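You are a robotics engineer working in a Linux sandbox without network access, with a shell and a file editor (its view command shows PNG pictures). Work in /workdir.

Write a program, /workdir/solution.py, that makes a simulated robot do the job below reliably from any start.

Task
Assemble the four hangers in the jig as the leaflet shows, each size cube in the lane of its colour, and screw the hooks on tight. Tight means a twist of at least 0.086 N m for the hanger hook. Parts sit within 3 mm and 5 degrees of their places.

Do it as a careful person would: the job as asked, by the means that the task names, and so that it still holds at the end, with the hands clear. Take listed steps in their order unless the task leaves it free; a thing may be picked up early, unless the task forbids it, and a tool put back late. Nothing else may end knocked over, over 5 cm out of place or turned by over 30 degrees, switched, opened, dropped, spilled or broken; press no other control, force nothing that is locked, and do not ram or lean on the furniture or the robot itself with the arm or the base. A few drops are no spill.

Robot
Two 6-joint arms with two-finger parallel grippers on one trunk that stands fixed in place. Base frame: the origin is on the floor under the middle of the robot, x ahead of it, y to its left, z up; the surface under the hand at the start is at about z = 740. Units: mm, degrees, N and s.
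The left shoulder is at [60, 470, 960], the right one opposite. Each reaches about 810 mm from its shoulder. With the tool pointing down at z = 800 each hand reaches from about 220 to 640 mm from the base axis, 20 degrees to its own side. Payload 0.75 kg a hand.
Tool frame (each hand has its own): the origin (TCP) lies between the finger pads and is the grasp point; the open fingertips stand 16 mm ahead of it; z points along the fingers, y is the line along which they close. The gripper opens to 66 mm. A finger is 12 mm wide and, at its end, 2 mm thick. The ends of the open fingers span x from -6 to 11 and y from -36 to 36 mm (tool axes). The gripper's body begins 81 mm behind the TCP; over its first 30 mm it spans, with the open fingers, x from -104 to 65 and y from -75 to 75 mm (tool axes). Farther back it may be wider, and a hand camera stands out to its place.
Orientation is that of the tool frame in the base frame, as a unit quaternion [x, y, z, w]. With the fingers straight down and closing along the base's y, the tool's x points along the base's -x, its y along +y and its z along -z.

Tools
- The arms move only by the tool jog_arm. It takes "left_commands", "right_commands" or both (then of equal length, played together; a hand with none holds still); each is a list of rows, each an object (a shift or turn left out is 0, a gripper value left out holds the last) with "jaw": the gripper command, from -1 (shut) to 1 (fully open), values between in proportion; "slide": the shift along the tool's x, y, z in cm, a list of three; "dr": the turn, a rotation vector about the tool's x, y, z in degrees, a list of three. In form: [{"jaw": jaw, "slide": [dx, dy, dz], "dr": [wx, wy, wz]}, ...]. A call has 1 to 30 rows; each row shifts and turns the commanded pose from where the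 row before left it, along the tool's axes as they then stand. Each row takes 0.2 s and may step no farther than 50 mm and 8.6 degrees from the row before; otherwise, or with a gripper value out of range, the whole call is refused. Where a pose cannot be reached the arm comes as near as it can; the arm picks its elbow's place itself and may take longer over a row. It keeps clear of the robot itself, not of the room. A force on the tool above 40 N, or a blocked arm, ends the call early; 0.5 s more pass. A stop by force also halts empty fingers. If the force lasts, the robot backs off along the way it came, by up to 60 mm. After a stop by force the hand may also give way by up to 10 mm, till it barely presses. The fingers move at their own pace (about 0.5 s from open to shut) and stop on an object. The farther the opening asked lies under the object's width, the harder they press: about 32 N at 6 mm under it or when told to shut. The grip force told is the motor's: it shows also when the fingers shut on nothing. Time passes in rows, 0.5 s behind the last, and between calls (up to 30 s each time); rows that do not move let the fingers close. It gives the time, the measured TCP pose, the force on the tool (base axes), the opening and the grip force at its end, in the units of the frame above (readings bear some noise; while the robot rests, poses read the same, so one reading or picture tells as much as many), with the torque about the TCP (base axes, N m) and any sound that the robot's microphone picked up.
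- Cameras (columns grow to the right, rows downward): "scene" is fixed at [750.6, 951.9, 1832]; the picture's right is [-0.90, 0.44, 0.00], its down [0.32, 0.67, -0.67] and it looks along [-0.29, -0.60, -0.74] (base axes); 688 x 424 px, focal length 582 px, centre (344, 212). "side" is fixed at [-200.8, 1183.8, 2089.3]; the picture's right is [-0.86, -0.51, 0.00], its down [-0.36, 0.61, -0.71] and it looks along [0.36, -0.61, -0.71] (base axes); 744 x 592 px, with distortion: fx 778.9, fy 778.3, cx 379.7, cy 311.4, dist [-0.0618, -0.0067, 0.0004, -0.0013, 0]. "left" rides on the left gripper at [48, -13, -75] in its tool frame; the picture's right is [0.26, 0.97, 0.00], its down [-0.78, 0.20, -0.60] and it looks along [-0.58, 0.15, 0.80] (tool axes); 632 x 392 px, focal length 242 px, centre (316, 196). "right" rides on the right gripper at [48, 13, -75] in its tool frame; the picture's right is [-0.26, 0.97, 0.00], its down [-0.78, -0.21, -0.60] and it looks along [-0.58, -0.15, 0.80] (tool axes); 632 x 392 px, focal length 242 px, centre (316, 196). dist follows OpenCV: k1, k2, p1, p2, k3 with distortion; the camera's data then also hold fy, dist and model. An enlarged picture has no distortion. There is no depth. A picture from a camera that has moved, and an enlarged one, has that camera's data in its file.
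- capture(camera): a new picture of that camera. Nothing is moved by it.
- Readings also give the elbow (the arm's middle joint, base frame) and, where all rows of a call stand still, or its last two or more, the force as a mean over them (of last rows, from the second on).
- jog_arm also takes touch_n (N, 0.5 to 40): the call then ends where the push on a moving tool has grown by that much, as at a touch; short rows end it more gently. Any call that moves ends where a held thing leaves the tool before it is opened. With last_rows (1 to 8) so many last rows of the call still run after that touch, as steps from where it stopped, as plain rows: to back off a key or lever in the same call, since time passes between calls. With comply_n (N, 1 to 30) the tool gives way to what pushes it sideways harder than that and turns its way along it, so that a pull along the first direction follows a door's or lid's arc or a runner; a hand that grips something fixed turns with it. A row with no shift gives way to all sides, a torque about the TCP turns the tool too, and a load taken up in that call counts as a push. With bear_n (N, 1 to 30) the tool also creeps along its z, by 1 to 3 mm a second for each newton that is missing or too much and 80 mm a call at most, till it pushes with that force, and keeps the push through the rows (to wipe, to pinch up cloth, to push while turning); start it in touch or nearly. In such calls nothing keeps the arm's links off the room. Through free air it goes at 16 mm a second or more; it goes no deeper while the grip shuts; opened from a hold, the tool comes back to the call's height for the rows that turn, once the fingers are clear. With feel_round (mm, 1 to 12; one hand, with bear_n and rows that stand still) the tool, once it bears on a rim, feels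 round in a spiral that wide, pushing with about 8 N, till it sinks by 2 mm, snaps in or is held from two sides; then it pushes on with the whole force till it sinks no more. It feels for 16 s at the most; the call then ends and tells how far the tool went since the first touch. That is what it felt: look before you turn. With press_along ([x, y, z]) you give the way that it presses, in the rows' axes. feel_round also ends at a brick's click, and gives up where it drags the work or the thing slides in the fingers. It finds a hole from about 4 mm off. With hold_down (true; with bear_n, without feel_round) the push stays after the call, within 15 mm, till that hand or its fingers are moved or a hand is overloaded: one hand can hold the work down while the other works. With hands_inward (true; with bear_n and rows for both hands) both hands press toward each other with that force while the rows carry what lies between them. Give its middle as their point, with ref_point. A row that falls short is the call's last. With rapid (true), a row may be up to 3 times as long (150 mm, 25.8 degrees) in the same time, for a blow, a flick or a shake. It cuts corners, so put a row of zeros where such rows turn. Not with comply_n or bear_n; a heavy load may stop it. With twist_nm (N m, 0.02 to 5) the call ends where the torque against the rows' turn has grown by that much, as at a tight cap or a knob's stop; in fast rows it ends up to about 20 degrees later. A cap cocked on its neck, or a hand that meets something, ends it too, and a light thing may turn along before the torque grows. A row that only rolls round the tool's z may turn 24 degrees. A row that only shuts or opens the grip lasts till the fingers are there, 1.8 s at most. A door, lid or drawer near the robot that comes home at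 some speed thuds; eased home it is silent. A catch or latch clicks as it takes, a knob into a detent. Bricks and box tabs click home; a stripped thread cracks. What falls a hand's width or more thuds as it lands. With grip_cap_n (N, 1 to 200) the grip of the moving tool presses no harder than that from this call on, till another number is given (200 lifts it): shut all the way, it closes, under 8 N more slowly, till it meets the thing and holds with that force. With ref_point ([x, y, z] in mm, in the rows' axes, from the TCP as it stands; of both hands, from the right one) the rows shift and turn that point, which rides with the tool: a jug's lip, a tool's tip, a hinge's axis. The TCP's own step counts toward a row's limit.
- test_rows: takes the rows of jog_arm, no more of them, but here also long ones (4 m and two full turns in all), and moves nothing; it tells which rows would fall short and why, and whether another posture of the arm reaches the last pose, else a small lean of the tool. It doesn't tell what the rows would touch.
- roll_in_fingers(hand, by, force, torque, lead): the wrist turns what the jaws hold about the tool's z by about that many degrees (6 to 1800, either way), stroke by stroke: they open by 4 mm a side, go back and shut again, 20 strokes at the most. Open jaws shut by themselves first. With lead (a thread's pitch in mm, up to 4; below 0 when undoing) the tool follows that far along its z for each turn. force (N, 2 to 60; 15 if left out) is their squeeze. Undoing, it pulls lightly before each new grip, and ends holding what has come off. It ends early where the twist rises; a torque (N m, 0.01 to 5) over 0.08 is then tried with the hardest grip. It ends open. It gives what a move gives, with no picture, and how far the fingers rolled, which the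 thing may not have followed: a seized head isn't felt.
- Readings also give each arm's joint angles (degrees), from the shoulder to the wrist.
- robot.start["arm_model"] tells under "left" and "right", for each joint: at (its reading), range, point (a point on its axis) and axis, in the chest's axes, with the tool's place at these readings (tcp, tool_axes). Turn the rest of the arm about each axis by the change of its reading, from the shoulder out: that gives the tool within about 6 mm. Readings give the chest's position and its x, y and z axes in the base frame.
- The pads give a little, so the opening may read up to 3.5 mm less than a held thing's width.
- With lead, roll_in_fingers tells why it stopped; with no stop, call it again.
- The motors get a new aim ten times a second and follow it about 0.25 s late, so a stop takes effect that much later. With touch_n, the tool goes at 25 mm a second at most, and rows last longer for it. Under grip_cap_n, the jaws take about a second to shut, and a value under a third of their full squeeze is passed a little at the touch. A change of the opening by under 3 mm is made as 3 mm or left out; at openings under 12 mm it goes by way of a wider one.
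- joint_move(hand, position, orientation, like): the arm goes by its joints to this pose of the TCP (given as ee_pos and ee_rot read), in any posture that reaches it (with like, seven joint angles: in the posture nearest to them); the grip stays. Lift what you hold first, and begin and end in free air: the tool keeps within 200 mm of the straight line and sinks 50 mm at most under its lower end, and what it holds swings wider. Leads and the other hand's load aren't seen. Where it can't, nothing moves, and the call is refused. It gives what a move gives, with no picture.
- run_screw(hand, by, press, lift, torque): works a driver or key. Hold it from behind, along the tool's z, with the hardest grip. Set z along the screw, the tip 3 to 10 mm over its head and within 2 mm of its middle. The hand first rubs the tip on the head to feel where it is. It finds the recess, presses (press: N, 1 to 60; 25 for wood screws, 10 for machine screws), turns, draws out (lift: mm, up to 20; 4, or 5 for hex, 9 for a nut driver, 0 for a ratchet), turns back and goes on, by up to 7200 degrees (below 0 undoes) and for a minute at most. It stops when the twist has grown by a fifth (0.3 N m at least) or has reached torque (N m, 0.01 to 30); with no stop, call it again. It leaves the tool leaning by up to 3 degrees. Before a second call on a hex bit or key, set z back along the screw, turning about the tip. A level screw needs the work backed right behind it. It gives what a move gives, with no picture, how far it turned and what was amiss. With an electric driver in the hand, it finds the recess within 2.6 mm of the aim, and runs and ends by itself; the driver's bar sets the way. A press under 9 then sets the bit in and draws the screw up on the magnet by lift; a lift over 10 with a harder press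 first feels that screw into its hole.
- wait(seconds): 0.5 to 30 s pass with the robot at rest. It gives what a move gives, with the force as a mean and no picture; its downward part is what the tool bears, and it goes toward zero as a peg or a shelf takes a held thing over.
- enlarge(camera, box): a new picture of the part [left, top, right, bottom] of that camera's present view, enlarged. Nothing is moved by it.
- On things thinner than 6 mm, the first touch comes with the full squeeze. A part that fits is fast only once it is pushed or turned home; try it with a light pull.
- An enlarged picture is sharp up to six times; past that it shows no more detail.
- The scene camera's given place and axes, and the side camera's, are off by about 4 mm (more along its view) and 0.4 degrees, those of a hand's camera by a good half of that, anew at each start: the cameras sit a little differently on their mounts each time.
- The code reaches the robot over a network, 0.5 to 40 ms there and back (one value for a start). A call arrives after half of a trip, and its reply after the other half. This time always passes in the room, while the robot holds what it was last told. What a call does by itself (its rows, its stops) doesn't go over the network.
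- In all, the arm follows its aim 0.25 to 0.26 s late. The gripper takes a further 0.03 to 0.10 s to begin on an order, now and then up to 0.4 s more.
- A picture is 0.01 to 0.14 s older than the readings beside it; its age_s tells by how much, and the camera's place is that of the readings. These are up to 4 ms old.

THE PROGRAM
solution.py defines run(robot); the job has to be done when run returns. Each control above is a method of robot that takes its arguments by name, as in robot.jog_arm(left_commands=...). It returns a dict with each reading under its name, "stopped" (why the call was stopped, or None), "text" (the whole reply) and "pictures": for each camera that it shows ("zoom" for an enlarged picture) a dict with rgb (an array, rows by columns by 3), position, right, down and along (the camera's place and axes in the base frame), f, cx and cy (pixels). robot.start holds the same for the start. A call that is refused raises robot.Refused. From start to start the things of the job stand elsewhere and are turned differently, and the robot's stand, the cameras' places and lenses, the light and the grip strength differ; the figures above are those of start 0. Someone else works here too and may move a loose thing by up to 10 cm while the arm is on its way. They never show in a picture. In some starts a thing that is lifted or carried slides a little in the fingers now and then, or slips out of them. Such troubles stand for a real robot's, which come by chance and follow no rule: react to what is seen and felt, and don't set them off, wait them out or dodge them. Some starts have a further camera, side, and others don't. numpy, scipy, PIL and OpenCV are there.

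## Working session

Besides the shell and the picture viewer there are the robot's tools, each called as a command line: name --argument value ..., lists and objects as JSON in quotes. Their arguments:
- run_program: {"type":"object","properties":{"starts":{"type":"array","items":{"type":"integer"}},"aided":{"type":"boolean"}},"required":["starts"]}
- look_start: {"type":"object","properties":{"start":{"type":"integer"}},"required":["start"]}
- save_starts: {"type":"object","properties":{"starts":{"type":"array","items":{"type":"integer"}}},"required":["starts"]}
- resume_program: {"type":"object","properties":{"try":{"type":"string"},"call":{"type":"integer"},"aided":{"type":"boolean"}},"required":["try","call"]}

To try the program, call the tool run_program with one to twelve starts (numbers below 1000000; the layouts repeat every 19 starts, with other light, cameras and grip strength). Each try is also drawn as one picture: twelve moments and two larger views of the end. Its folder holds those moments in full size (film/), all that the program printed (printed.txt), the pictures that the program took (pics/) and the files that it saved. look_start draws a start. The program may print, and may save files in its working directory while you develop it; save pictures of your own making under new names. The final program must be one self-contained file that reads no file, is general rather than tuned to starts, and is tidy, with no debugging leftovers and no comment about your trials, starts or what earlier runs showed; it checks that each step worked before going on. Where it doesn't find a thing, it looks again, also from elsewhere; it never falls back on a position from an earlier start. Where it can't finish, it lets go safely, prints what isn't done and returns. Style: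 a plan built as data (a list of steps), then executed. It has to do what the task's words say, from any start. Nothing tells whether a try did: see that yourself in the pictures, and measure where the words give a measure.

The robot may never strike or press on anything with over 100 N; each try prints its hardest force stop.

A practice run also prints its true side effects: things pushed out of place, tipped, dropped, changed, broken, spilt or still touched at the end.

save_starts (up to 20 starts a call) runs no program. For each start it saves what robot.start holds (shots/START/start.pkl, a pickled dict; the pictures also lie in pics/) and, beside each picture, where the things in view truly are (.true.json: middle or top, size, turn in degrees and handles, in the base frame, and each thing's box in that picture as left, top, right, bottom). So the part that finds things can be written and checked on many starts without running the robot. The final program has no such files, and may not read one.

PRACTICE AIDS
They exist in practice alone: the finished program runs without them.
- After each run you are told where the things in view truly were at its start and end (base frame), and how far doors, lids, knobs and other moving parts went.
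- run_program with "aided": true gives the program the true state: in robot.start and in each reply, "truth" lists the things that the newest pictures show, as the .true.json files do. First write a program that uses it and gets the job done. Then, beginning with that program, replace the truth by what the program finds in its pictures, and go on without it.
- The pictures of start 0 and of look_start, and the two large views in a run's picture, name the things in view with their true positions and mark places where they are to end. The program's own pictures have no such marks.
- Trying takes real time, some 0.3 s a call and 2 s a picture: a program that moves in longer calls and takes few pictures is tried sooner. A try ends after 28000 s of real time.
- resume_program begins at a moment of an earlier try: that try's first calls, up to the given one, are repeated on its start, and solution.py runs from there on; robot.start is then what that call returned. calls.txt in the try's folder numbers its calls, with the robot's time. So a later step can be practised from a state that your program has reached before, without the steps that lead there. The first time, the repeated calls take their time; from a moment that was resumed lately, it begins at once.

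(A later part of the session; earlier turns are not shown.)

```bash
cd /workdir; cat src/50_cell.py src/60_plan.py src/65_eyes.py
```

```text
# ---------------------------------------------------------------- the workplace

def fixture(T, *pieces):
    return Thing('fixture', T, pieces=list(pieces))


class Cell:
    """What is known of the workplace, and moves that keep clear of it."""

    def __init__(self, robot):
        self.robot = robot
        self.left, self.right = self.arms = [Arm(robot, 'left'), Arm(robot, 'right')]
        self.things = [fixture(np.eye(4), box((0, 1200), (-900, 900), (0, TABLE_Z)),
                               box((-200, 182), (-610, 610), (0, 838)))]
        self.unknown = fixture(np.eye(4), box((0, 1200), (-900, 900), (0, 850)), box((660, 1200), (-420, 220), (0, 1000)))
        self.things.append(self.unknown)
        self.jig = self.bench = None

    def ground(self, places):
        """The places, set down on the table, the tray or the jig's floor."""
        heights = np.full(len(places), TABLE_Z if self.bench else TRAY_Z)
        for thing, top in ((self.bench, TRAY_Z), (self.jig, FLOOR_Z)):
            if thing:
                corners, local = thing.pieces[0].corners, apply(inv(thing.pose), places)
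                heights[((local > corners.min(0)) & (local < corners.max(0)))[:, :2].all(1)] = top
        return np.c_[places[:, :2], heights]

    def rested(self, part):
        """The part's pose, with its lowest point on the ground."""
        return raised(part.pose, self.ground(part.place[None])[0, 2] - apply(part.pose, part_points(part.kind))[:, 2].min())

    def other(self, arm):
        return self.right if arm is self.left else self.left

    def scenery(self, *but):
        return Obstacles([thing for thing in self.things if thing not in but])

    def obstacles(self, arm, *but):
        """Everything that the arm may hit, the other hand included."""
        other = self.other(arm)
        hand = fixture(other.tcp, box((-30, 30), (-60, 60), (-80, 16)), box((-106, 67), (-78, 78), (-240, -72)))
        return Obstacles([thing for thing in self.things if thing is not arm.load and thing not in but] + [hand])

    def route(self, arm, goal):
        """The lowest way to the goal that keeps clear of everything, as joint vectors."""
        room = self.obstacles(arm)
        ends = [arm.tcp, arm.tool(goal)]
        tight = [room.clearance(arm.points(T)) for T in ends]
        for rise in (0, 30, 60, 100, 150, 200, 250, 310):
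            top = min(T[2, 3] for T in ends) + rise
            via = [q if top <= T[2, 3] else arm.lifted(q, top - T[2, 3]) for q, T in zip((arm.q, goal), ends)]
            if any(q is None for q in via):
                continue
            path = []
            for a, b in zip([arm.q] + via, via + [goal]):
                if a is not b:
                    length, angle = gap(arm.tool(a), arm.tool(b))
                    path += [a + share * (b - a) for share in eased(max(length / 36, angle / (7 * RAD), abs(b - a).max() / (9 * RAD)))]
            checks = [arm.tool(q) for pair in zip([arm.q] + path, path) for q in (sum(pair) / 2, pair[1])]
            if all(room.clearance(arm.points(T)) > min([26] + [0.8 * c - 1 + 0.2 * gap(T, end)[0] for c, end in zip(tight, ends)])
                   for T in checks):
                return path
        raise Trouble(f'no clear way for the {arm.side} arm')

    def travel(self, arm, goal):
        path = self.route(arm, goal)
        arm.drift[:] = 0
        arm.follow(path, rest=2)

    def park(self, arm):
        side = np.sign(arm.shoulder[1])
        T = pose(hand_axes(0, 0), (arm.shoulder[0] + 260, arm.shoulder[1] - 30 * side, 1030))
        if gap(arm.tcp, T)[0] > 20:
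            self.travel(arm, arm.posture(T))

    def make_room(self, arm):
        self.park(self.other(arm))

    def free_views(self, arm, postures, margin=30):
        room = self.obstacles(arm)
        return [q for q in postures if arm.strain(q) < 0.7 and room.clearance(arm.points(arm.tool(q))) > margin]

    def find_jig(self, arm):
        """Looks round from above till the empty jig is seen."""
        for heading, reach in product((50, 35, 65), (470, 380)):
            R = hand_axes(-np.sign(arm.shoulder[1]) * heading * RAD, 10 * RAD)
            self.travel(arm, arm.joints(pose(R, (arm.shoulder + reach * unit(-R[:, 0] * (1, 1, 0))) * (1, 1, 0) + 990 * UP)))
            view = look(arm)
            found = measure_empty_jig(view)
            if found:
                return sighting(arm, view, *found), found[0]
        raise Trouble('the jig is not to be seen')

    def calibrate(self):
        """Finds the jig, and from pictures of it how the hands truly stand at given readings."""
        self.jig = self.jig or Thing('jig', np.eye(4))
        sightings = []
        for arm in self.arms:
            self.park(arm)
            arm.reset_aim()
        for arm in reversed(self.arms):
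            first, rough = self.find_jig(arm)
            own = [first]
            jig = adjust(own, rough)[0]
            options = self.free_views(arm, viewpoints(arm, apply(jig, (0, 25, 0)), (-40, -20, 0, 20, 40), (10, 22, 34, 46),
                                                      (-50, -25, 0, 25, 50), (240, 310)), 25)
            visited = [arm.q]
            while len(own) < 8 and len(visited) < 15:
                spread = np.array([min(np.linalg.norm(q - old) for old in visited) for q in options])
                near = np.array([np.linalg.norm(q - arm.q) for q in options])
                visited.append(options[int(np.argmax(spread - 0.35 * near))])
                self.travel(arm, visited[-1])
                view = look(arm)
                found = measure_empty_jig(view)
                if found:
                    own.append(sighting(arm, view, *found))
                    jig = adjust(own, jig)[0]
            self.park(arm)
            sightings += own
        self.jig.pose, misfits = adjust(sightings, jig)
        log('misfits', misfits.round(1))
        self.things.append(self.jig)


# ---------------------------------------------------------------- choosing grips

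TIP = np.array([2.5, 0.0, 16.0])        # the middle of the fingertips, in the tool frame
STEEPEST = 63 * RAD
LIFT, HEADROOM = 25.0, 17.0             # straight up out of a rack; above a stud before coming down


def grip(point, R, depth):
    """The tool pose with these axes at which the fingertips reach that far beyond the point."""
    return pose(R, point + depth * R[:, 2] - R @ TIP)


def backed(T, distance):
    """The hand drawn back, halfway between its own axis and straight up."""
    return shifted(T, distance * unit(UP - T[:3, 2]))


@dataclass
class Handling:
    """How a kind of part is taken and set down."""
    grips: list             # tool poses in the part's frame, each with a cost
    alike: list             # turns that leave the part as it was
    width: float            # between the pads
    opening: float          # of the jaws, on the way in and out
    hover: float            # from how far the hand comes in
    entry: float            # how far above its place the part meets the stud or slot
    lead: tuple             # the point of the part that meets it
    play: float             # how far off that may be
    slide: float            # how far the part may slide in the fingers and still be carried
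    wiggles: list           # nudges that free it where it catches


def nudges(axis, sizes):
    return [np.eye(6)[axis] * size * side * (RAD if axis > 2 else 1) for size in sizes for side in (-1, 1)]


HANDLING = {
    'bar': Handling([(grip((0, 0, 72), hand_axes(h, t), 8), 0) for h in degrees(0, 170, 10) for t in degrees(0, 60, 7.5)],
                    spins(2), 5, 24, 50, BLOCK_TOP, (0, 0, 0), 1.8, 16, nudges(1, [3]) + nudges(5, [1.5]) + nudges(0, [2.5])),
    'yoke': Handling([(grip((0, -y, z), hand_axes(90 * RAD, t), 9), (y - 15) ** 2 / 2000)
                      for y, z in ((15, 47), (30, 43), (45, 36), (60, 30)) for t in degrees(-30, 60, 5)],
                     spins(2), 14, 32, 50, STUD_TOP - BAR_TOP - 34, (0, 0, 34), 0.9, 9, nudges(5, [1.3, 2.6]) + nudges(3, [2.5])),
    'cube': Handling([(grip((0, 0, 0), hand_axes(0, t), 3.5), 0) for t in degrees(-175, 180, 5)]
                     + [(grip((0, 0, 0), rot_x(side * 90 * RAD) @ hand_axes(0, t), 3.5), 0)
                        for side in (-1, 1) for t in degrees(0, 80, 10)],
                     spins(4), 16, 27, 50, STUD_TOP - YOKE_TOP, (0, 0, -8), 0.9, 5, nudges(0, [1.5]) + nudges(1, [1.5])),
    'hook': Handling([(grip((0, 0, 9), hand_axes(h, t), 4), 0) for h in (0, math.pi) for t in degrees(-30, 55, 5)],
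                     spins(1), 13, 28, 85, STUD_TOP - CUBE_TOP, (0, 0, 0), 0.8, 6, []),
}


def reach_cost(arm, T, *near):
    """What it costs the arm to bring the tool to T, and from there to some poses nearby."""
    tilt = math.acos(np.clip(-T[2, 2], -1, 1))
    postures = []
    for X in (T, *near):
        q = arm.joints(X) if tilt < STEEPEST else None
        if q is None or postures and abs(q - postures[0]).max() > 45 * RAD:
            return math.inf
        postures.append(q)
    return 1.5 * max(map(arm.strain, postures)) + 0.4 * (tilt / STEEPEST) ** 2


def squeeze_cost(room, T, opening, hover):
    """What it costs to bring the open hand in to T past the obstacles."""
    points = apply(T, hand_points(opening))
    fingers, body = points[:-len(HAND_BODY)], points[-len(HAND_BODY):]
    body_room = room.clearance(body, 20)
    if body_room < 6 or room.clearance(fingers, 2) < 1.5:
        return math.inf
    way = [room.clearance(fingers + 5 * UP, 7)] + [room.clearance(apply(backed(T, share * hover), hand_points(opening)), 7)
                                                   for share in (0.3, 0.6)]
    return math.inf if min(way) < 1.5 else 2 * (1 - body_room / 20) ** 2 + 3 * (1 - min(way) / 7) ** 2


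def grip_costs(arm, how, poses, rise, room=None, wanted=None):
    """For each grip, its least cost with the part at one of the poses, and that pose."""
    costs, chosen = np.full(len(how.grips), math.inf), [None] * len(how.grips)
    for index, (G, extra) in enumerate(how.grips):
        if wanted is not None and not wanted[index]:
            continue
        options = sorted(((reach_cost(arm, P @ G, backed(P @ G, how.hover), raised(P @ G, rise)) + extra / 2, k)
                          for k, P in enumerate(poses)))
        for cost, k in options:
            if cost < costs[index]:
                cost += squeeze_cost(room, poses[k] @ G, how.opening, how.hover) if room else 0
            if cost < costs[index]:
                costs[index], chosen[index] = cost, poses[k]
    return costs, chosen


@dataclass
class Leg:
    """One carry: an arm takes the part, lying at start, with a grip, and sets it down at goal."""
    arm: Arm
    start: np.ndarray
    grip: np.ndarray
    goal: np.ndarray
    last: bool
    cost: float             # of the whole way, later legs included


def first_leg(cell, part, goals, stops=()):
    """The first leg of the cheapest way to one of the goals, by way of the stops where the part may change hands."""
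    how = HANDLING[part.kind]
    room = cell.scenery(part)

    def station(poses, rise):
        found = [grip_costs(arm, how, poses, rise, room) for arm in cell.arms]
        return np.concatenate([costs for costs, _ in found]), [T for _, chosen in found for T in chosen]

    stations = ([station([part.pose @ A for A in how.alike], LIFT), station(goals, how.entry + HEADROOM)]
                + [station([T @ A for A in how.alike], LIFT + HEADROOM) for T in stops])
    costs = np.array([costs for costs, _ in stations])
    legs = (costs[:, None] + costs[None]).min(2) + 1.5
    to_go = np.where(np.arange(len(stations)) == 1, 0, math.inf)
    for _ in range(2):
        to_go[2:] = (legs + to_go).min(1)[2:]
    target = int(np.argmin(legs[0] + to_go))
    cost = (legs[0] + to_go)[target]
    if cost == math.inf:
        return None
    best = int(np.argmin(costs[0] + costs[target]))
    arm, index = divmod(best, len(how.grips))
    return Leg(cell.arms[arm], stations[0][1][best], how.grips[index][0], stations[target][1][best], target == 1, cost)


def fork_pose(top, heading, tilt, roll):
    """The hand astride the top of a hook's loop, which lies on the axis of the last joint."""
    R = hand_axes(heading, tilt, roll)
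    return pose(R, top - 5 * R[:, 2])


def fork_stance(arm, top, room=None):
    """Cost, heading and tilt of the best stance from which the hand can roll a hook through half a turn."""
    best = (math.inf, 0, 0)
    for tilt, turn in product(degrees(0, 45, 5), degrees(-45, 45, 15)):
        heading = arm.bearing(top) + turn
        poses = [fork_pose(top, heading, tilt, roll) for roll in degrees(-90, 120, 30)]
        cost = max(reach_cost(arm, T, backed(T, 35)) for T in poses[::len(poses) - 1])
        if room and cost < best[0]:
            free = min(room.clearance(arm.points(T, 66), 20) for T in poses)
            cost += math.inf if free < 5 else 2 * (1 - free / 20) ** 2
        best = min(best, (cost, heading, tilt))
    return best


def far_lane_cost(arm, jig):
    """What the hardest lane costs the arm that sets the yokes and the hooks, with the jig at this pose."""
    lane = max((jig @ pose(p=(x, 0, 0)) for x in LANES.values()), key=lambda T: np.linalg.norm(T[:3, 3] - arm.shoulder))
    return (grip_costs(arm, HANDLING['yoke'], [raised(lane, BAR_TOP) @ A for A in spins(2)], 60)[0].min()
            + grip_costs(arm, HANDLING['hook'], [raised(lane, CUBE_TOP) @ A for A in spins(24)], 25)[0].min()
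            + fork_stance(arm, apply(lane, (0, 0, CUBE_TOP + LOOP_TOP)))[0])


# ---------------------------------------------------------------- looking

PADS = TIP - 5 * UP         # where a part lies between the fingers, in the tool frame
ROUND = ('bar', 'hook')     # are held by a round stem
CLOSE_UPS = {'bar': ((0, 0, 70), 70), 'yoke': ((0, 0, 52), 55), 'cube': ((0, 0, 0), 40), 'hook': ((0, 0, 14), 48)}


def area(low, high, spacing):
    return np.stack(np.meshgrid(*[np.arange(a, b, spacing) for a, b in zip(low, high)], [0]), -1).reshape(-1, 3)


def among(point, places):
    return np.linalg.norm(places - point, axis=1).min() < 15


def neighbours(part):
    """The poses of the parts that would stand next to this one in its rack."""
    step = np.array([0, 68, 0] if part.kind == 'hook' else [55, 0, 0])
    return [part.pose @ pose(p=side * step) for side in (-1, 1)]


def squared(kind, hold, up):
    """A frame between the pads, with its z against the way that the part would slide; and the hold, set square to the pads."""
    axes = hold[:3, :3]
    if kind in ROUND:
        up = unit(axes[:, 2] * (1, 0, 1))
        turn = swing(axes[:, 2], up)
    else:
        face = axes[:, np.argmax(abs(axes[1]))]
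        turn = swing(face, face * (0, 1, 0))
    return pose(rot_y(math.atan2(up[0], up[2])), PADS), pose(turn, PADS - turn @ PADS) @ hold


class Eyes:
    """Finds and measures things with the cameras on the hands."""

    def __init__(self, cell):
        self.cell = cell

    def screens(self, arm, *but):
        """What may hide a thing from the arm's camera."""
        held = [Thing(arm.load.kind, arm.tcp @ arm.hold)] if arm.load and arm.load not in but else []
        return held + [thing for thing in self.cell.things if thing not in (arm.load, self.cell.unknown, *but)]

    def pictures(self, arm, kind, T):
        point, span = CLOSE_UPS[kind]
        return [look(arm, apply(T, point), span)] + ([] if kind == 'cube' else [look(arm)])

    def scout(self, arm, low, high, count):
        """Pictures of a patch of the table, each from the spot that shows the most of what has been seen the least."""
        cell = self.cell
        cell.make_room(arm)
        arm.jaws(66)
        places = cell.ground(area(low, high, 30)) + 12 * UP
        targets = cell.ground(area(low + 40, high, 90))
        options = cell.free_views(arm, [q for target in targets for q in viewpoints(
            arm, target, (0,), (0, 18, 36), (-40, 0, 40), (290,))])
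        if not options:
            return
        fingers, room = Obstacles([fixture(np.eye(4), *finger_pieces(66))]), Obstacles(self.screens(arm))
        frame = View(arm.whole_view, arm.lens)
        shown = []
        for T in map(arm.tool, options):
            local = apply(inv(T), places)
            shown.append((frame.shows(frame.project(local), 15) & ~fingers.hide(frame.eye, local)
                          & ~room.hide(apply(T, frame.eye), places)) * ramp(np.linalg.norm(local - frame.eye, axis=1), 520, 330))
        shown, need = np.array(shown), np.ones(len(places))
        for _ in range(count):
            ways = np.array([np.linalg.norm(q - arm.q) for q in options])
            best = int(np.argmax(shown @ need / (4 + ways)))
            need *= 1 - 0.85 * shown[best]
            shown[best] = 0
            cell.travel(arm, options[best])
            yield look(arm)

    def vacant(self, points):
        """Which of the points are clear of all that is known."""
        return self.cell.scenery(self.cell.unknown).distances(points) > 3

    def spot(self, arm, views, kind, colour, places):
        """The parts of that kind that the views show and that are not known yet."""
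        if kind == 'cube':
            yield from self.spot_cubes(arm, views[-1], colour, places)
            return
        (line, _), _, _, height = SKELETONS[kind]
        guesses = [T for thing in self.cell.things if thing.kind == kind for T in neighbours(thing)]
        guesses += islice(scan(views, kind, places[self.vacant(places + height * UP)]), 8)
        while guesses:
            T = guesses.pop(0)
            if among(T[:3, 3], places) and self.vacant(apply(T, line[abs(line[:, 1]) < 85])).all():
                fit = track([Sight(view, T, self.screens(arm)) for view in views], SHAPES[kind],
                            (3, 4, 1, 0.3, 0.3, 8 if kind == 'hook' else 2.5))
                if fit.share > 0.5:
                    log('   spot', kind, T[:3, 3], round(fit.share, 2), fit.sought)
                if fit.share > 0.57 and fit.agreeing > 30:
                    part = Thing(kind, nudged(T, fit.nudge))
                    guesses[:0] = neighbours(part)
                    yield part

    def spot_cubes(self, arm, view, colour, places):
        tried = []
        for middle, size in blobs(view, colour, TRAY_Z + 8):
            for _ in range(2):
                middle = view.hit(view.project(middle), self.cell.ground(middle[None])[0, 2] + 8)
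            if (150 < size < 900 and all(np.linalg.norm(middle - other) > 10 for other in tried) and len(tried) < 4
                    and among(middle, places) and self.vacant(middle[None] + 9 * UP)[0]):
                tried.append(middle)
                T = measure_cube(look(arm, middle, 45), colour, middle, self.screens(arm))
                log('   spot cube', colour, middle, size, T is not None and T[:3, 2])
                if T is not None:
                    yield Thing('cube', T, colour)

    def search(self, arm, wanted, low, high, count):
        """Looks over a patch of the table for parts, given by kind and colour. Those found leave the list and are given."""
        low, high = np.array(low, float), np.array(high, float)
        places, views, found = self.cell.ground(area(low, high, 3)), [], []
        for view in self.scout(arm, low, high, count) if wanted else ():
            views.append(view)
            for kind, colour in dict.fromkeys(wanted):
                for part in islice(self.spot(arm, views[-4:], kind, colour, places), wanted.count((kind, colour))):
                    wanted.remove((kind, colour))
                    found.append(part)
                    self.cell.things.append(part)
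            if not wanted:
                break
        return found

    def survey(self):
        """Finds the parts: the bars and cubes with the left arm, the yokes and hooks with the right one."""
        cell, side = self.cell, self.cell.jig.place[1]
        cell.things = [thing for thing in cell.things if thing.kind in ('fixture', 'jig')]
        bars = self.search(cell.left, [('bar', '')] * 4, (300, side + 130), (690, side + 470), 6)
        if len(bars) < 4:
            raise Trouble('not all bars are to be seen')
        middle = np.mean([bar.place for bar in bars], axis=0) * (1, 1, 0)
        cell.bench = Thing('bench', flat_pose(middle, np.median([wrap(yaw_of(bar.pose), math.pi) for bar in bars])))
        cell.things.append(cell.bench)
        wanted = [('cube', colour) for colour in COLOURS]
        self.search(cell.left, wanted, (210, side + 130), (740, 560), 8)
        others = [('yoke', '')] * 4
        yokes = self.search(cell.right, others, *apply(cell.bench.pose, [(-110, -735, 0), (110, -480, 0)])[:, :2], 8)
        if len(yokes) == 4:
            way = middle - np.mean([yoke.place for yoke in yokes], axis=0)
            cell.bench.pose = flat_pose(middle, math.atan2(-way[0], way[1]))
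        others += [('hook', '')] * 4
        self.search(cell.right, others, *apply(cell.bench.pose, [(-210, -745, 0), (-110, -470, 0)])[:, :2], 8)
        if cell.unknown in cell.things:
            cell.things.remove(cell.unknown)
        log('bench', middle, yaw_of(cell.bench.pose) / RAD, 'missing', wanted + others)

    def seek(self, kind, colour, near):
        """Looks for a part round the place where it was last, then all over the table."""
        cell = self.cell
        arms = sorted(cell.arms, key=lambda arm: np.linalg.norm(arm.shoulder - near))
        patches = [(arms[0], near[:2] - 135, near[:2] + 135, 5)]
        for arm in arms:
            side = np.sign(arm.shoulder[1])
            patches += [(arm, (215, min(a * side, b * side)), (740, max(a * side, b * side)), 6)
                        for a, b in ((-60, 260), (240, 590 if side > 0 else 600))]
        if not any(self.search(arm, [(kind, colour)], *patch) for arm, *patch in patches):
            raise Trouble(f'the {kind} is not to be seen')

    def lose(self, part):
        """Forgets a part that is not where it was, and looks for it."""
        self.cell.things.remove(part)
        self.seek(part.kind, part.colour, part.place)

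    def measure(self, arm, part, spread):
        """Corrects the pose of a standing part. Tells whether it is there."""
        level, screens = flat_pose(part.place, 0), self.screens(arm, part)
        views = self.pictures(arm, part.kind, part.pose)
        pieces = part.pieces[:1] if part.kind == 'cube' else part.pieces
        fit = track([Sight(view, level, screens) for view in views], [piece.moved(inv(level) @ part.pose) for piece in pieces], spread)
        log('   measure', part.kind, fit.nudge[:3], fit.nudge[3:] / RAD, round(fit.share, 2), fit.sought)
        if fit.share < 0.5 or fit.agreeing < 15:
            return False
        part.pose = nudged(level, fit.nudge) @ inv(level) @ part.pose
        if part.kind == 'cube':
            part.pose = way_up(views[0], part.pose, part.colour)
        return True

    def check_hold(self, arm):
        """Measures how the part lies in the fingers: as it was taken, or slid down by more or less."""
        part = arm.load
        views, screens = self.pictures(arm, part.kind, arm.tcp @ arm.hold), self.screens(arm, part)

        def trial(hold, drop, across, down, turn):
            frame, hold = squared(part.kind, hold, arm.tcp[2, :3])
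            local = raised(inv(frame) @ hold, -drop)
            fit = track([Sight(view, arm.tcp @ frame, screens) for view in views], [piece.moved(local) for piece in part.pieces],
                        (across, 0.7, down, 0.5, turn, 4 if part.kind in ROUND else 0.5))
            return fit, nudged(frame, fit.nudge) @ local

        still = trial(arm.grasp, 0, 0.7, 0.7, 0.7)
        slides = [trial(arm.grasp, *guess) for guess in ((4, 1, 3, 3), (11, 1.5, 3.5, 5), (19, 2, 3.5, 7))]
        if gap(arm.grasp, arm.hold)[0] > 3:
            slides.append(trial(arm.hold, 0, 1.5, 2, 3))
        slid = max(slides, key=lambda pair: pair[0].score)
        fit, hold = slid if slid[0].score > still[0].score + 0.08 else still
        log('   hold', part.kind, (inv(arm.grasp) @ hold)[:3, 3], rotvec((inv(arm.grasp) @ hold)[:3, :3]) / RAD, round(still[0].share, 2), round(slid[0].share, 2), fit.sought, arm.opening, 'SLID' * (fit is slid[0]))
        if fit.share > 0.42:
            arm.hold = hold

    def measure_lane(self, arm):
        """How the jig is displaced from where it is thought to be, as the arm sees it from here."""
        jig = self.cell.jig
        screens = self.screens(arm, jig) + [Thing('jig', jig.pose, pieces=jig.pieces[1:])]
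        view = look(arm)
        fit = track([kind(view, jig.pose, screens) for kind in (Sight, LabelSight)], PATCHES, (1.5, 1.5, 0.7, 0.2, 0.2, 0.4))
        log('   lane', fit.nudge[:3], fit.nudge[3:] / RAD, round(fit.share, 2), fit.sought)
        return apply(nudged(jig.pose, fit.nudge) @ inv(jig.pose), arm.tcp[:3, 3] * (1, 1, 0) + FLOOR_Z * UP) - arm.tcp[:3, 3] * (1, 1, 0) - FLOOR_Z * UP

    def measure_stud(self, arm, bar):
        """How the stud's tip is displaced from where it is thought to be, seen past the held part from both sides."""
        tip, above = raised(bar.pose, STUD_TOP), arm.tcp
        ahead = unit((tip[:3, 3] - (above @ arm.lens)[:3, 3]) * (1, 1, 0))
        carried = Obstacles([fixture(np.eye(4), *finger_pieces(arm.opening + 1.5)), Thing(arm.load.kind, arm.hold)])
        marks = apply(tip, np.r_[ring(5, 1, 8), ring(5, -8, 8)])
        room, sights = self.cell.obstacles(arm), []
        offsets = sorted(product(range(4, 50, 7), range(-12, 50, 9), (2, 16, 32)), key=lambda d: math.dist(d, (24, 6, 0)))
        for side in (-1, 1):
            for aside, forward, rise in offsets:
                T = shifted(above, side * aside * np.cross(UP, ahead) + forward * ahead + rise * UP)
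                if (not carried.hide(arm.lens[:3, 3], apply(inv(T), marks)).any() and arm.joints(T) is not None
                        and room.clearance(arm.points(T)) > 6):
                    arm.glide(T, step=14, rest=2)
                    sights.append(Sight(look(arm, tip[:3, 3] - 6 * UP, 30), tip, self.screens(arm, bar)))
                    break
        stud = [rod((0, 0, -24), (0, 0, -10), 2.5), bar.pieces[-1].moved(pose(p=-STUD_TOP * UP))]
        for doubt in (2, 5) if sights else ():
            fit = track(sights, stud, (doubt, doubt, 0.8, 1, 1, 0.01))
            log('   stud', fit.nudge[:3], fit.nudge[3:] / RAD, round(fit.share, 2), fit.sought, len(sights))
            if fit.share > 0.4:
                return tip[:3, :3] @ fit.nudge[:3]
        raise Trouble('the stud is not to be seen')

    def measure_jig(self, arm):
        """Finds the jig anew, after it has moved."""
        cell, jig = self.cell, self.cell.jig
        sights = []
        for view in self.scout(arm, jig.place[:2] - 130, jig.place[:2] + 130, 4):
            found = measure_empty_jig(view)
            if found:
                T = flat_pose((*found[0][:2, 3], FLOOR_Z), yaw_of(found[0]))
                sights += [kind(view, T, [Thing('jig', T, pieces=jig.pieces[1:])]) for kind in (Sight, LabelSight)]
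                fit = track(sights, PATCHES, (4, 4, 0.1, 0.01, 0.01, 1.5))
                jig.pose = nudged(T, fit.nudge)
                log('   jig', jig.place, yaw_of(jig.pose) / RAD, round(fit.share, 2))
                return
        raise Trouble('the jig is not to be seen')
```

```bash
cd /workdir; cat src/70_hands.py src/80_job.py
```

```text
# ---------------------------------------------------------------- handling

FORK, TIGHT = 5.0, 0.27         # the jaws' opening on a hook's wire; the twist to which hooks are done up


class Hands:
    """Takes, sets down and screws on parts."""

    def __init__(self, cell, eyes):
        self.cell, self.eyes = cell, eyes

    def come_to(self, arm, T, opening, hover):
        self.cell.make_room(arm)
        arm.jaws(opening)
        self.cell.travel(arm, arm.posture(backed(T, hover)))

    def close_in(self, arm, T):
        arm.glide(backed(T, 12), learn=0.5)
        arm.settle(T, 0.7, TIP)

    def withdraw(self, arm, distance):
        arm.glide(backed(arm.tcp, distance), rest=1)

    def let_go(self, arm, opening, hover):
        arm.glide(arm.tcp)
        arm.jaws(opening)
        arm.load = None
        self.withdraw(arm, hover)

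    def take(self, leg, part):
        """Takes the part and lifts it, if it still is where and how the leg expects it."""
        arm, how = leg.arm, HANDLING[part.kind]
        part.pose = leg.start
        self.come_to(arm, part.pose @ leg.grip, how.opening, how.hover)
        for doubt in (3, 1.2):
            turn = doubt * (0.5 if part.kind in ('bar', 'yoke') else 1.5)
            if not self.eyes.measure(arm, part, (doubt, doubt, 0.7, 0.2, 0.2, turn)):
                self.withdraw(arm, 30)
                self.eyes.lose(part)
                raise Trouble(f'the {part.kind} was not where it had been')
            if gap(part.pose, leg.start)[1] > 45 * RAD:
                raise Trouble(f'the {part.kind} lies another way up')
            T = part.pose @ leg.grip
            if doubt > 2:
                arm.glide(backed(T, 14), learn=0.5, rest=1)
        arm.settle(T, 1.0, TIP)
        arm.jaws(0)
        if abs(arm.opening - how.width + 1) > 2.2:
            found = arm.opening
            self.let_go(arm, how.opening, how.hover)
            raise Trouble(f'the jaws shut to {found:.0f} mm, not on the {part.kind}')
        arm.load = part
        arm.grasp = arm.hold = shifted(inv(leg.grip), arm.tcp[:3, :3].T @ (T[:3, 3] - arm.tcp[:3, 3]) * (1, 0, 1))
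        arm.glide(raised(arm.tcp, LIFT), rest=1)
        if self.check(arm) > how.slide or arm.opening < how.width - 3.2:
            raise Trouble(f'the {part.kind} has slid in the fingers')

    def check(self, arm):
        """Makes sure of the held part. Tells how far it has slid in the fingers."""
        part = arm.load
        if arm.opening < 1.2:
            part.pose, arm.load = arm.tcp @ arm.hold, None
            self.withdraw(arm, 30)
            self.eyes.lose(part)
            raise Trouble(f'the {part.kind} slipped out of the fingers')
        self.eyes.check_hold(arm)
        return math.dist(apply(inv(arm.grasp), PADS), apply(inv(arm.hold), PADS))

    def miss(self, arm, goal):
        """Where the held part's leading point is, from where it is at the goal."""
        lead = HANDLING[arm.load.kind].lead
        return apply(arm.tcp @ arm.hold, lead) - apply(goal, lead)

    def lower(self, arm, goal, height):
        """Aims the held part that far above the goal; tells how far above it the part has got."""
        arm.glide(raised(goal, height) @ inv(arm.hold), step=6)
        return self.miss(arm, goal)[2]

    def touch(self, arm, goal, spot, depth):
        """Brings the held part down at a spot, to that depth below its entry at most. Tells where it has got to."""
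        how, trial = HANDLING[arm.load.kind], shifted(goal, spot)
        arm.settle(raised(trial, how.entry + 3.5) @ inv(arm.hold), how.play, apply(arm.hold, how.lead))
        self.lower(arm, trial, how.entry - depth)
        reached = self.miss(arm, goal) - how.entry * UP
        log('   peck', spot[:2], reached, arm.force)
        return reached

    def thread(self, arm, goal):
        """Feels the held part onto a stud or into a slot, by light touches at the likeliest spots. Gives the goal as felt.

        A hook drops by little, so the height of the stud's tip is felt first, with a touch beside its middle."""
        how = HANDLING[arm.load.kind]
        ahead = unit((goal[:3, 3] - (arm.tcp @ arm.lens)[:3, 3]) * (1, 1, 0))
        spots = area((-4, -4), (4.1, 4.1), 0.25)
        prior = (1 + (spots @ ahead / 1.3) ** 2 + (spots @ np.cross(UP, ahead) / 0.9) ** 2) ** -2

        def fitting(offsets):
            return np.exp(-(np.linalg.norm(offsets[..., :2], axis=-1) / how.play) ** 4)

        touches, rim, chances = [], -1.2, fitting(spots[:, None] - spots)
        if arm.load.kind == 'hook':
            touches.append(self.touch(arm, goal, 2.8 * self.cell.jig.pose[:3, 1], 3))
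            rim = touches[0][2]
        while len(touches) < 16:
            if touches:
                arm.glide(raised(arm.tcp, rim + 4.5 - touches[-1][2]))
            odds = prior * np.prod([0.1 + fitting(spots - old) if old[2] < rim - 1.9 else 1 - 0.8 * fitting(spots - old)
                                    for old in touches], axis=0)
            touches.append(self.touch(arm, goal, spots[np.argmax(chances @ odds)], 4.7 - rim))
            if touches[-1][2] < rim - 1.9:
                return shifted(goal, touches[-1] * (1, 1, 0) + (arm.load.kind == 'hook') * rim * UP)
            rim = max(rim, touches[-1][2])
        raise Trouble(f'the {arm.load.kind} does not go on')

    def sink(self, arm, goal, wiggle):
        """Lowers the held part step by step. Tells whether it is felt to rest at the goal."""
        height, stalls = self.miss(arm, goal)[2], 0
        while stalls < 2:
            before, target = height, max(height - 12, min(height - 4, -3))
            height = self.lower(arm, nudged(goal, wiggle), target)
            if height < 12 or height > target + 3:
                log('   down', round(target, 1), self.miss(arm, goal), arm.force)
            if height < -7:
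                raise Trouble(f'there is nothing under the {arm.load.kind}')
            if target + 1.8 < height < 1.5:
                return True
            stalls += before - height < 2
        self.check(arm)
        return self.miss(arm, goal)[2] < 2.6

    def press_home(self, arm, goal):
        """Brings the held part all the way down. Where it catches, it is lifted and tried again, away from its higher end."""
        kind = arm.load.kind
        wiggles = [np.zeros(6)] + HANDLING[kind].wiggles
        while not self.sink(arm, goal, wiggles.pop(0)):
            if not wiggles:
                raise Trouble(f'the {kind} stops short of its place')
            held = inv(goal) @ arm.tcp @ arm.hold
            log('   STUCK', kind, held[:3, 3], rotvec(held[:3, :3]) / RAD)
            wiggles.sort(key=lambda wiggle: wiggle[1] * held[2, 1])
            arm.glide(raised(arm.tcp, 4 + max(BLOCK_TOP - held[2, 3], 0) * (kind == 'bar')))
            if kind == 'bar':
                self.check(arm)
                arm.settle(raised(nudged(goal, wiggles[0]), BLOCK_TOP + 4) @ inv(arm.hold), 1.0, arm.hold[:3, 3])

    def put(self, arm, goal, seat):
        """Sets the held part down at the goal: on the seat, which is the jig or a bar's stud, or on a bare top."""
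        part, how = arm.load, HANDLING[arm.load.kind]
        entry = how.entry if seat else LIFT - HEADROOM
        if np.linalg.norm(self.miss(arm, goal)[:2]) > 20:
            self.cell.travel(arm, arm.posture(raised(goal, entry + HEADROOM) @ inv(arm.hold)))
            self.check(arm)
        if seat:
            goal = shifted(goal, self.eyes.measure_lane(arm) if seat.kind == 'jig' else self.eyes.measure_stud(arm, seat))
            arm.glide(raised(goal, entry + 8) @ inv(arm.hold), learn=0.5, rest=1)
            self.check(arm)
            goal = raised(self.thread(arm, goal), THREAD * (part.kind == 'hook'))
        else:
            arm.settle(raised(goal, np.clip(self.miss(arm, goal)[2], 5, 18)) @ inv(arm.hold))
        self.press_home(arm, goal)
        part.pose = goal
        self.let_go(arm, how.opening, how.hover)

    def put_back(self, arm):
        """Sets the held part down where it was taken from; a hook beside its peg."""
        part = arm.load
        if np.linalg.norm(self.miss(arm, part.pose)[:2]) > 20:
            clear = FLOOR_Z + HEADROOM + (BLOCK_TOP if part.kind == 'bar' else STUD_TOP)
            arm.glide(raised(arm.tcp, max(clear - apply(arm.tcp @ arm.hold, HANDLING[part.kind].lead)[2], 0)))
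        goal = part.pose
        if part.kind == 'hook':
            room = self.cell.scenery(part)
            arm.glide(raised(arm.tcp, max(LIFT - self.miss(arm, goal)[2], 0)))
            goal = max((shifted(goal, step) for step in ring(17, 0, 12)),
                       key=lambda T: room.clearance(arm.points(raised(T, 20) @ inv(arm.hold), 28)))
        self.put(arm, goal, None)

    def draw_in(self, cube):
        """Pinches a cube that no square grip reaches, and sets it down in a handier spot nearby."""
        room = self.cell.scenery(cube)

        def cost(arm, T):
            reach = reach_cost(arm, T, backed(T, 50), raised(T, LIFT))
            return reach + (reach < math.inf and squeeze_cost(room, T, 32, 50))

        arm, T = min(product(self.cell.arms, [grip(cube.place, hand_axes(heading, tilt), 3) for heading in degrees(0, 350, 10)
                                              for tilt in degrees(0, 60, 7.5)]), key=lambda way: cost(*way))
        spots = self.cell.ground(cube.place + np.r_[ring(45, 0, 12), ring(75, 0, 16)]) + 8 * UP
        ways = [spot - cube.place for spot in spots if room.clearance(spot + ring(24, -3)) > 4.5]
        way = min(ways, key=lambda way: cost(arm, shifted(T, way)), default=None)
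        if way is None or cost(arm, T) + cost(arm, shifted(T, way)) == math.inf:
            raise Trouble('the cube is out of reach')
        self.come_to(arm, T, 32, 50)
        before = cube.place.copy()
        if self.eyes.measure(arm, cube, (3, 3, 0.7, 0.2, 0.2, 5)):
            T = shifted(T, cube.place - before)
            self.close_in(arm, T)
            arm.jaws(0)
            for step in (LIFT * UP, way + LIFT * UP, way + 5 * UP, way):
                arm.glide(shifted(T, step))
            self.let_go(arm, 32, 50)
            cube.pose = shifted(cube.pose, way)
        self.eyes.lose(cube)

    def swing_jig(self, arm, pivot, angle):
        """Slides the jig round a pivot, holding it by the end that is nearer to the arm."""
        jig = self.cell.jig
        end = np.sign(apply(inv(jig.pose), arm.shoulder)[1])
        goal = turned_about(jig.pose, pivot, angle)
        grips = [grip((x, 119 * end, 16), hand_axes(h, t), 4) for x in (-70, 0, 70) for h in (0, math.pi) for t in degrees(0, 40, 10)]
        room = self.cell.scenery(jig)
        G = min(grips, key=lambda G: abs(G[0, 3]) / 100 + sum(reach_cost(arm, T @ G, backed(T @ G, 50))
                                                              + squeeze_cost(room, T @ G, 46, 50) for T in (jig.pose, goal)))
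        self.come_to(arm, jig.pose @ G, 46, 50)
        self.close_in(arm, jig.pose @ G)
        arm.jaws(0)
        log('   jig grip', arm.opening)
        start = arm.tcp
        arm.follow([arm.posture(turned_about(start, pivot, share * angle)) for share in eased(12)], rest=2)
        log('   jig drag', arm.force, arm.moment, gap(arm.tcp, turned_about(start, pivot, angle)))
        moved = arm.tcp @ inv(start) @ jig.pose
        jig.pose = flat_pose((*moved[:2, 3], FLOOR_Z), yaw_of(moved))
        self.let_go(arm, 46, 50)

    def roll(self, arm, angle, **options):
        """Rolls the last joint alone. Tells whether it got there unhindered."""
        count = math.ceil(abs(angle) / (20 * RAD))
        return arm.spin([angle / count] * count, **options)

    def screw(self, arm, hook):
        """Spins the hook down, half a turn at a stroke, with the fingers as a fork on its loop, and pulls it tight."""
        top = apply(hook.pose, (0, 0, LOOP_TOP - 1))
        cost, heading, tilt = fork_stance(arm, top, self.cell.scenery(hook))
        if cost == math.inf:
            raise Trouble('there is no room to turn the hook')
        wire = hand_axes(heading, tilt).T @ hook.pose[:3, 0]
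        roll = wrap(math.atan2(wire[1], wire[0]), math.pi)
        log('   fork', round(cost, 2), round(heading / RAD), round(tilt / RAD), round(roll / RAD))
        self.come_to(arm, fork_pose(top, heading, tilt, roll), 40, 35)
        log('   hook there', self.eyes.measure(arm, hook, (1, 1, 0.7, 1.5, 1.5, 4)))
        turned, twist = 0.0, 0.0
        for stroke in range(17):
            if stroke % 4 == 0:
                sunk = min(turned / (2 * math.pi) * PITCH + 0.6, THREAD)
                arm.settle(fork_pose(apply(hook.pose, (0, 0, LOOP_TOP - sunk)), heading, tilt, roll), 1.0, TIP)
            arm.jaws(FORK)
            start = arm.q[5]
            free = self.roll(arm, math.pi / 2 - roll, twist_nm=0.12)
            twist = arm.twist
            if not free or stroke > 12:
                log('   stroke', stroke, free, round(arm.q[5] / RAD), round(twist, 2), arm.opening, arm.force)
            if not free or twist > 0.12:
                twist = self.tighten(arm)
            roll += (arm.q[5] - start) * arm.sense
            turned += (arm.q[5] - start) * arm.sense
            arm.jaws(66)
            if twist > TIGHT:
                break
            if roll > math.pi / 2 - 0.1:
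                self.roll(arm, -math.pi)
                roll -= math.pi
        across = arm.tcp[:3, 1]
        hook.pose = flat_pose(hook.place - THREAD * UP, math.atan2(-across[0], across[1]))
        self.withdraw(arm, 35)
        log('   turns', turned / 2 / math.pi, 'twist', twist)
        if twist <= TIGHT:
            raise Trouble('the hook does not get tight')

    def tighten(self, arm):
        """Turns on in small steps for as long as the twist keeps rising. Gives the twist that was reached."""
        for step in range(7):
            arm.spin([7 * RAD, 0, 0])
            log('     tighten', round(arm.q[5] / RAD), round(arm.twist, 2), arm.opening)
            if arm.twist > TIGHT or step > 2 and arm.twist < 0.1:
                break
        return arm.twist


# ---------------------------------------------------------------- the job

class Job:
    """The steps that the plan is made of."""

    HEIGHTS = {'bar': 0, 'yoke': BAR_TOP, 'cube': YOKE_TOP + 8, 'hook': CUBE_TOP}

    def __init__(self, robot):
        self.cell = Cell(robot)
        self.eyes = Eyes(self.cell)
        self.hands = Hands(self.cell, self.eyes)
        self.hangers = {colour: {} for colour in COLOURS}       # the parts that are in place, by kind

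    def lane(self, colour):
        return self.cell.jig.pose @ pose(p=(LANES[colour], 0, 0))

    def far_first(self, arm):
        return sorted(COLOURS, key=lambda colour: -np.linalg.norm(self.lane(colour)[:3, 3] - arm.shoulder))

    def loose(self, kind, colour):
        fitted = [part for hanger in self.hangers.values() for part in hanger.values()]
        return [thing for thing in self.cell.things
                if thing.kind == kind and thing not in fitted and (kind != 'cube' or thing.colour == colour)]

    def bring_jig_in_reach(self):
        arm, jig = self.cell.right, self.cell.jig
        pivot = apply(jig.pose, (0, -77 * np.sign(apply(inv(jig.pose), arm.shoulder)[1]), 0))
        costs = {angle: far_lane_cost(arm, turned_about(jig.pose, pivot, angle)) + abs(angle) / (12 * RAD) + 0.8 * (angle != 0)
                 for angle in np.array([0, -8, 8, -12, 12, -16, 16, -19, 19]) * RAD}
        angle = min(costs, key=costs.get)
        log('jig costs', np.array(list(costs.values())))
        if angle:
            self.hands.swing_jig(arm, pivot, angle)
            self.eyes.measure_jig(arm)

    def stops(self, part, colour):
        """Places where the part can be set down on its way, to be taken anew."""
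        cell = self.cell
        if part.kind == 'bar':
            return [self.lane(other) for other in COLOURS if other != colour and not self.hangers[other]]
        if part.kind != 'cube':
            return []
        room = cell.scenery(part)
        spots = [apply(cell.bench.pose, (x, y, (TRAY_Z if x > -212 else TABLE_Z) + 8))
                 for x in (-238, -185, -145, -50, 30) for y in range(-420, 100, 40)]
        spots = [p for p in spots if room.clearance(p + np.r_[ring(8, -3), ring(17, -3)]) > 4.5]
        shared = sorted(spots, key=lambda p: max(np.linalg.norm(p - arm.shoulder) for arm in cell.arms) + 0.5 * abs(p[0] - 380))
        handy = sorted(spots, key=lambda p: np.linalg.norm(p[:2] - cell.left.shoulder[:2] - (380, -230)))
        turns = [rot_z(a) for a in degrees(0, 75, 15)]
        if part.pose[2, 2] < 0.5:
            turns += [rot_z(a) @ rot_x(90 * RAD) for a in degrees(0, 330, 30)]
        return [pose(R, p) for p in shared[:5:2] + handy[:1] for R in turns]

    def choose(self, kind, colour, goals):
        """The part that is easiest to bring to a goal, and its first leg, if there is one."""
        cell = self.cell
        if not self.loose(kind, colour):
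            self.eyes.seek(kind, colour, apply(cell.bench.pose, (-160, 0 if kind in ('bar', 'cube') else -606, TRAY_Z)))
        parts = self.loose(kind, colour)
        for part in parts:
            part.pose = cell.rested(part)
        options = [(part, first_leg(cell, part, goals)) for part in parts]
        if not any(leg and leg.cost < 4 for _, leg in options):
            options = [(part, first_leg(cell, part, goals, self.stops(part, colour))) for part in parts]
        return min(options, key=lambda option: option[1].cost if option[1] else math.inf)

    def fit(self, kind, colour):
        """Brings a part of that kind to its place on the hanger in the lane of that colour."""
        hanger = self.hangers[colour]
        seat = hanger.get('bar', self.cell.jig)
        place = flat_pose((seat.pose if hanger else self.lane(colour))[:3, 3] + self.HEIGHTS[kind] * UP, yaw_of(self.cell.jig.pose))
        goals = [place @ A for A in (spins(24) if kind == 'hook' else HANDLING[kind].alike)]
        for _ in range(4):
            part, leg = self.choose(kind, colour, goals)
            if not leg and kind == 'cube':
                log('   DRAW IN', part.place)
                self.hands.draw_in(part)
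                continue
            if not leg:
                break
            log(f'{kind} {colour}: {leg.arm.side} from {leg.start[:3, 3]} to {leg.goal[:3, 3]} tilt',
                round(math.acos(-(leg.start @ leg.grip)[2, 2]) / RAD), round(math.acos(-(leg.goal @ leg.grip)[2, 2]) / RAD), 'cost', round(leg.cost, 2))
            self.hands.take(leg, part)
            self.hands.put(leg.arm, leg.goal, seat if leg.last or kind == 'bar' else None)
            if not self.eyes.measure(leg.arm, part, (1.5, 1.5, 1.5, 1.5, 1.5, 2)):
                log('   NOT THERE')
            if leg.last:
                part.pose = flat_pose(part.place * (1, 1, 0) + FLOOR_Z * UP if kind == 'bar' else raised(place, THREAD * (kind == 'hook'))[:3, 3],
                                      yaw_of(part.pose if kind == 'hook' else leg.goal))
                hanger[kind] = part
                return
        raise Trouble(f'no grip takes the {kind} to its place')

    def tighten(self, colour):
        self.hands.screw(self.cell.right, self.hangers[colour]['hook'])

    def free_hands(self):
        """After trouble, sets back what is still held."""
        for arm in self.cell.arms:
            if arm.load:
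                self.hands.put_back(arm)

    def park(self):
        for arm in self.cell.arms:
            self.cell.park(arm)
```

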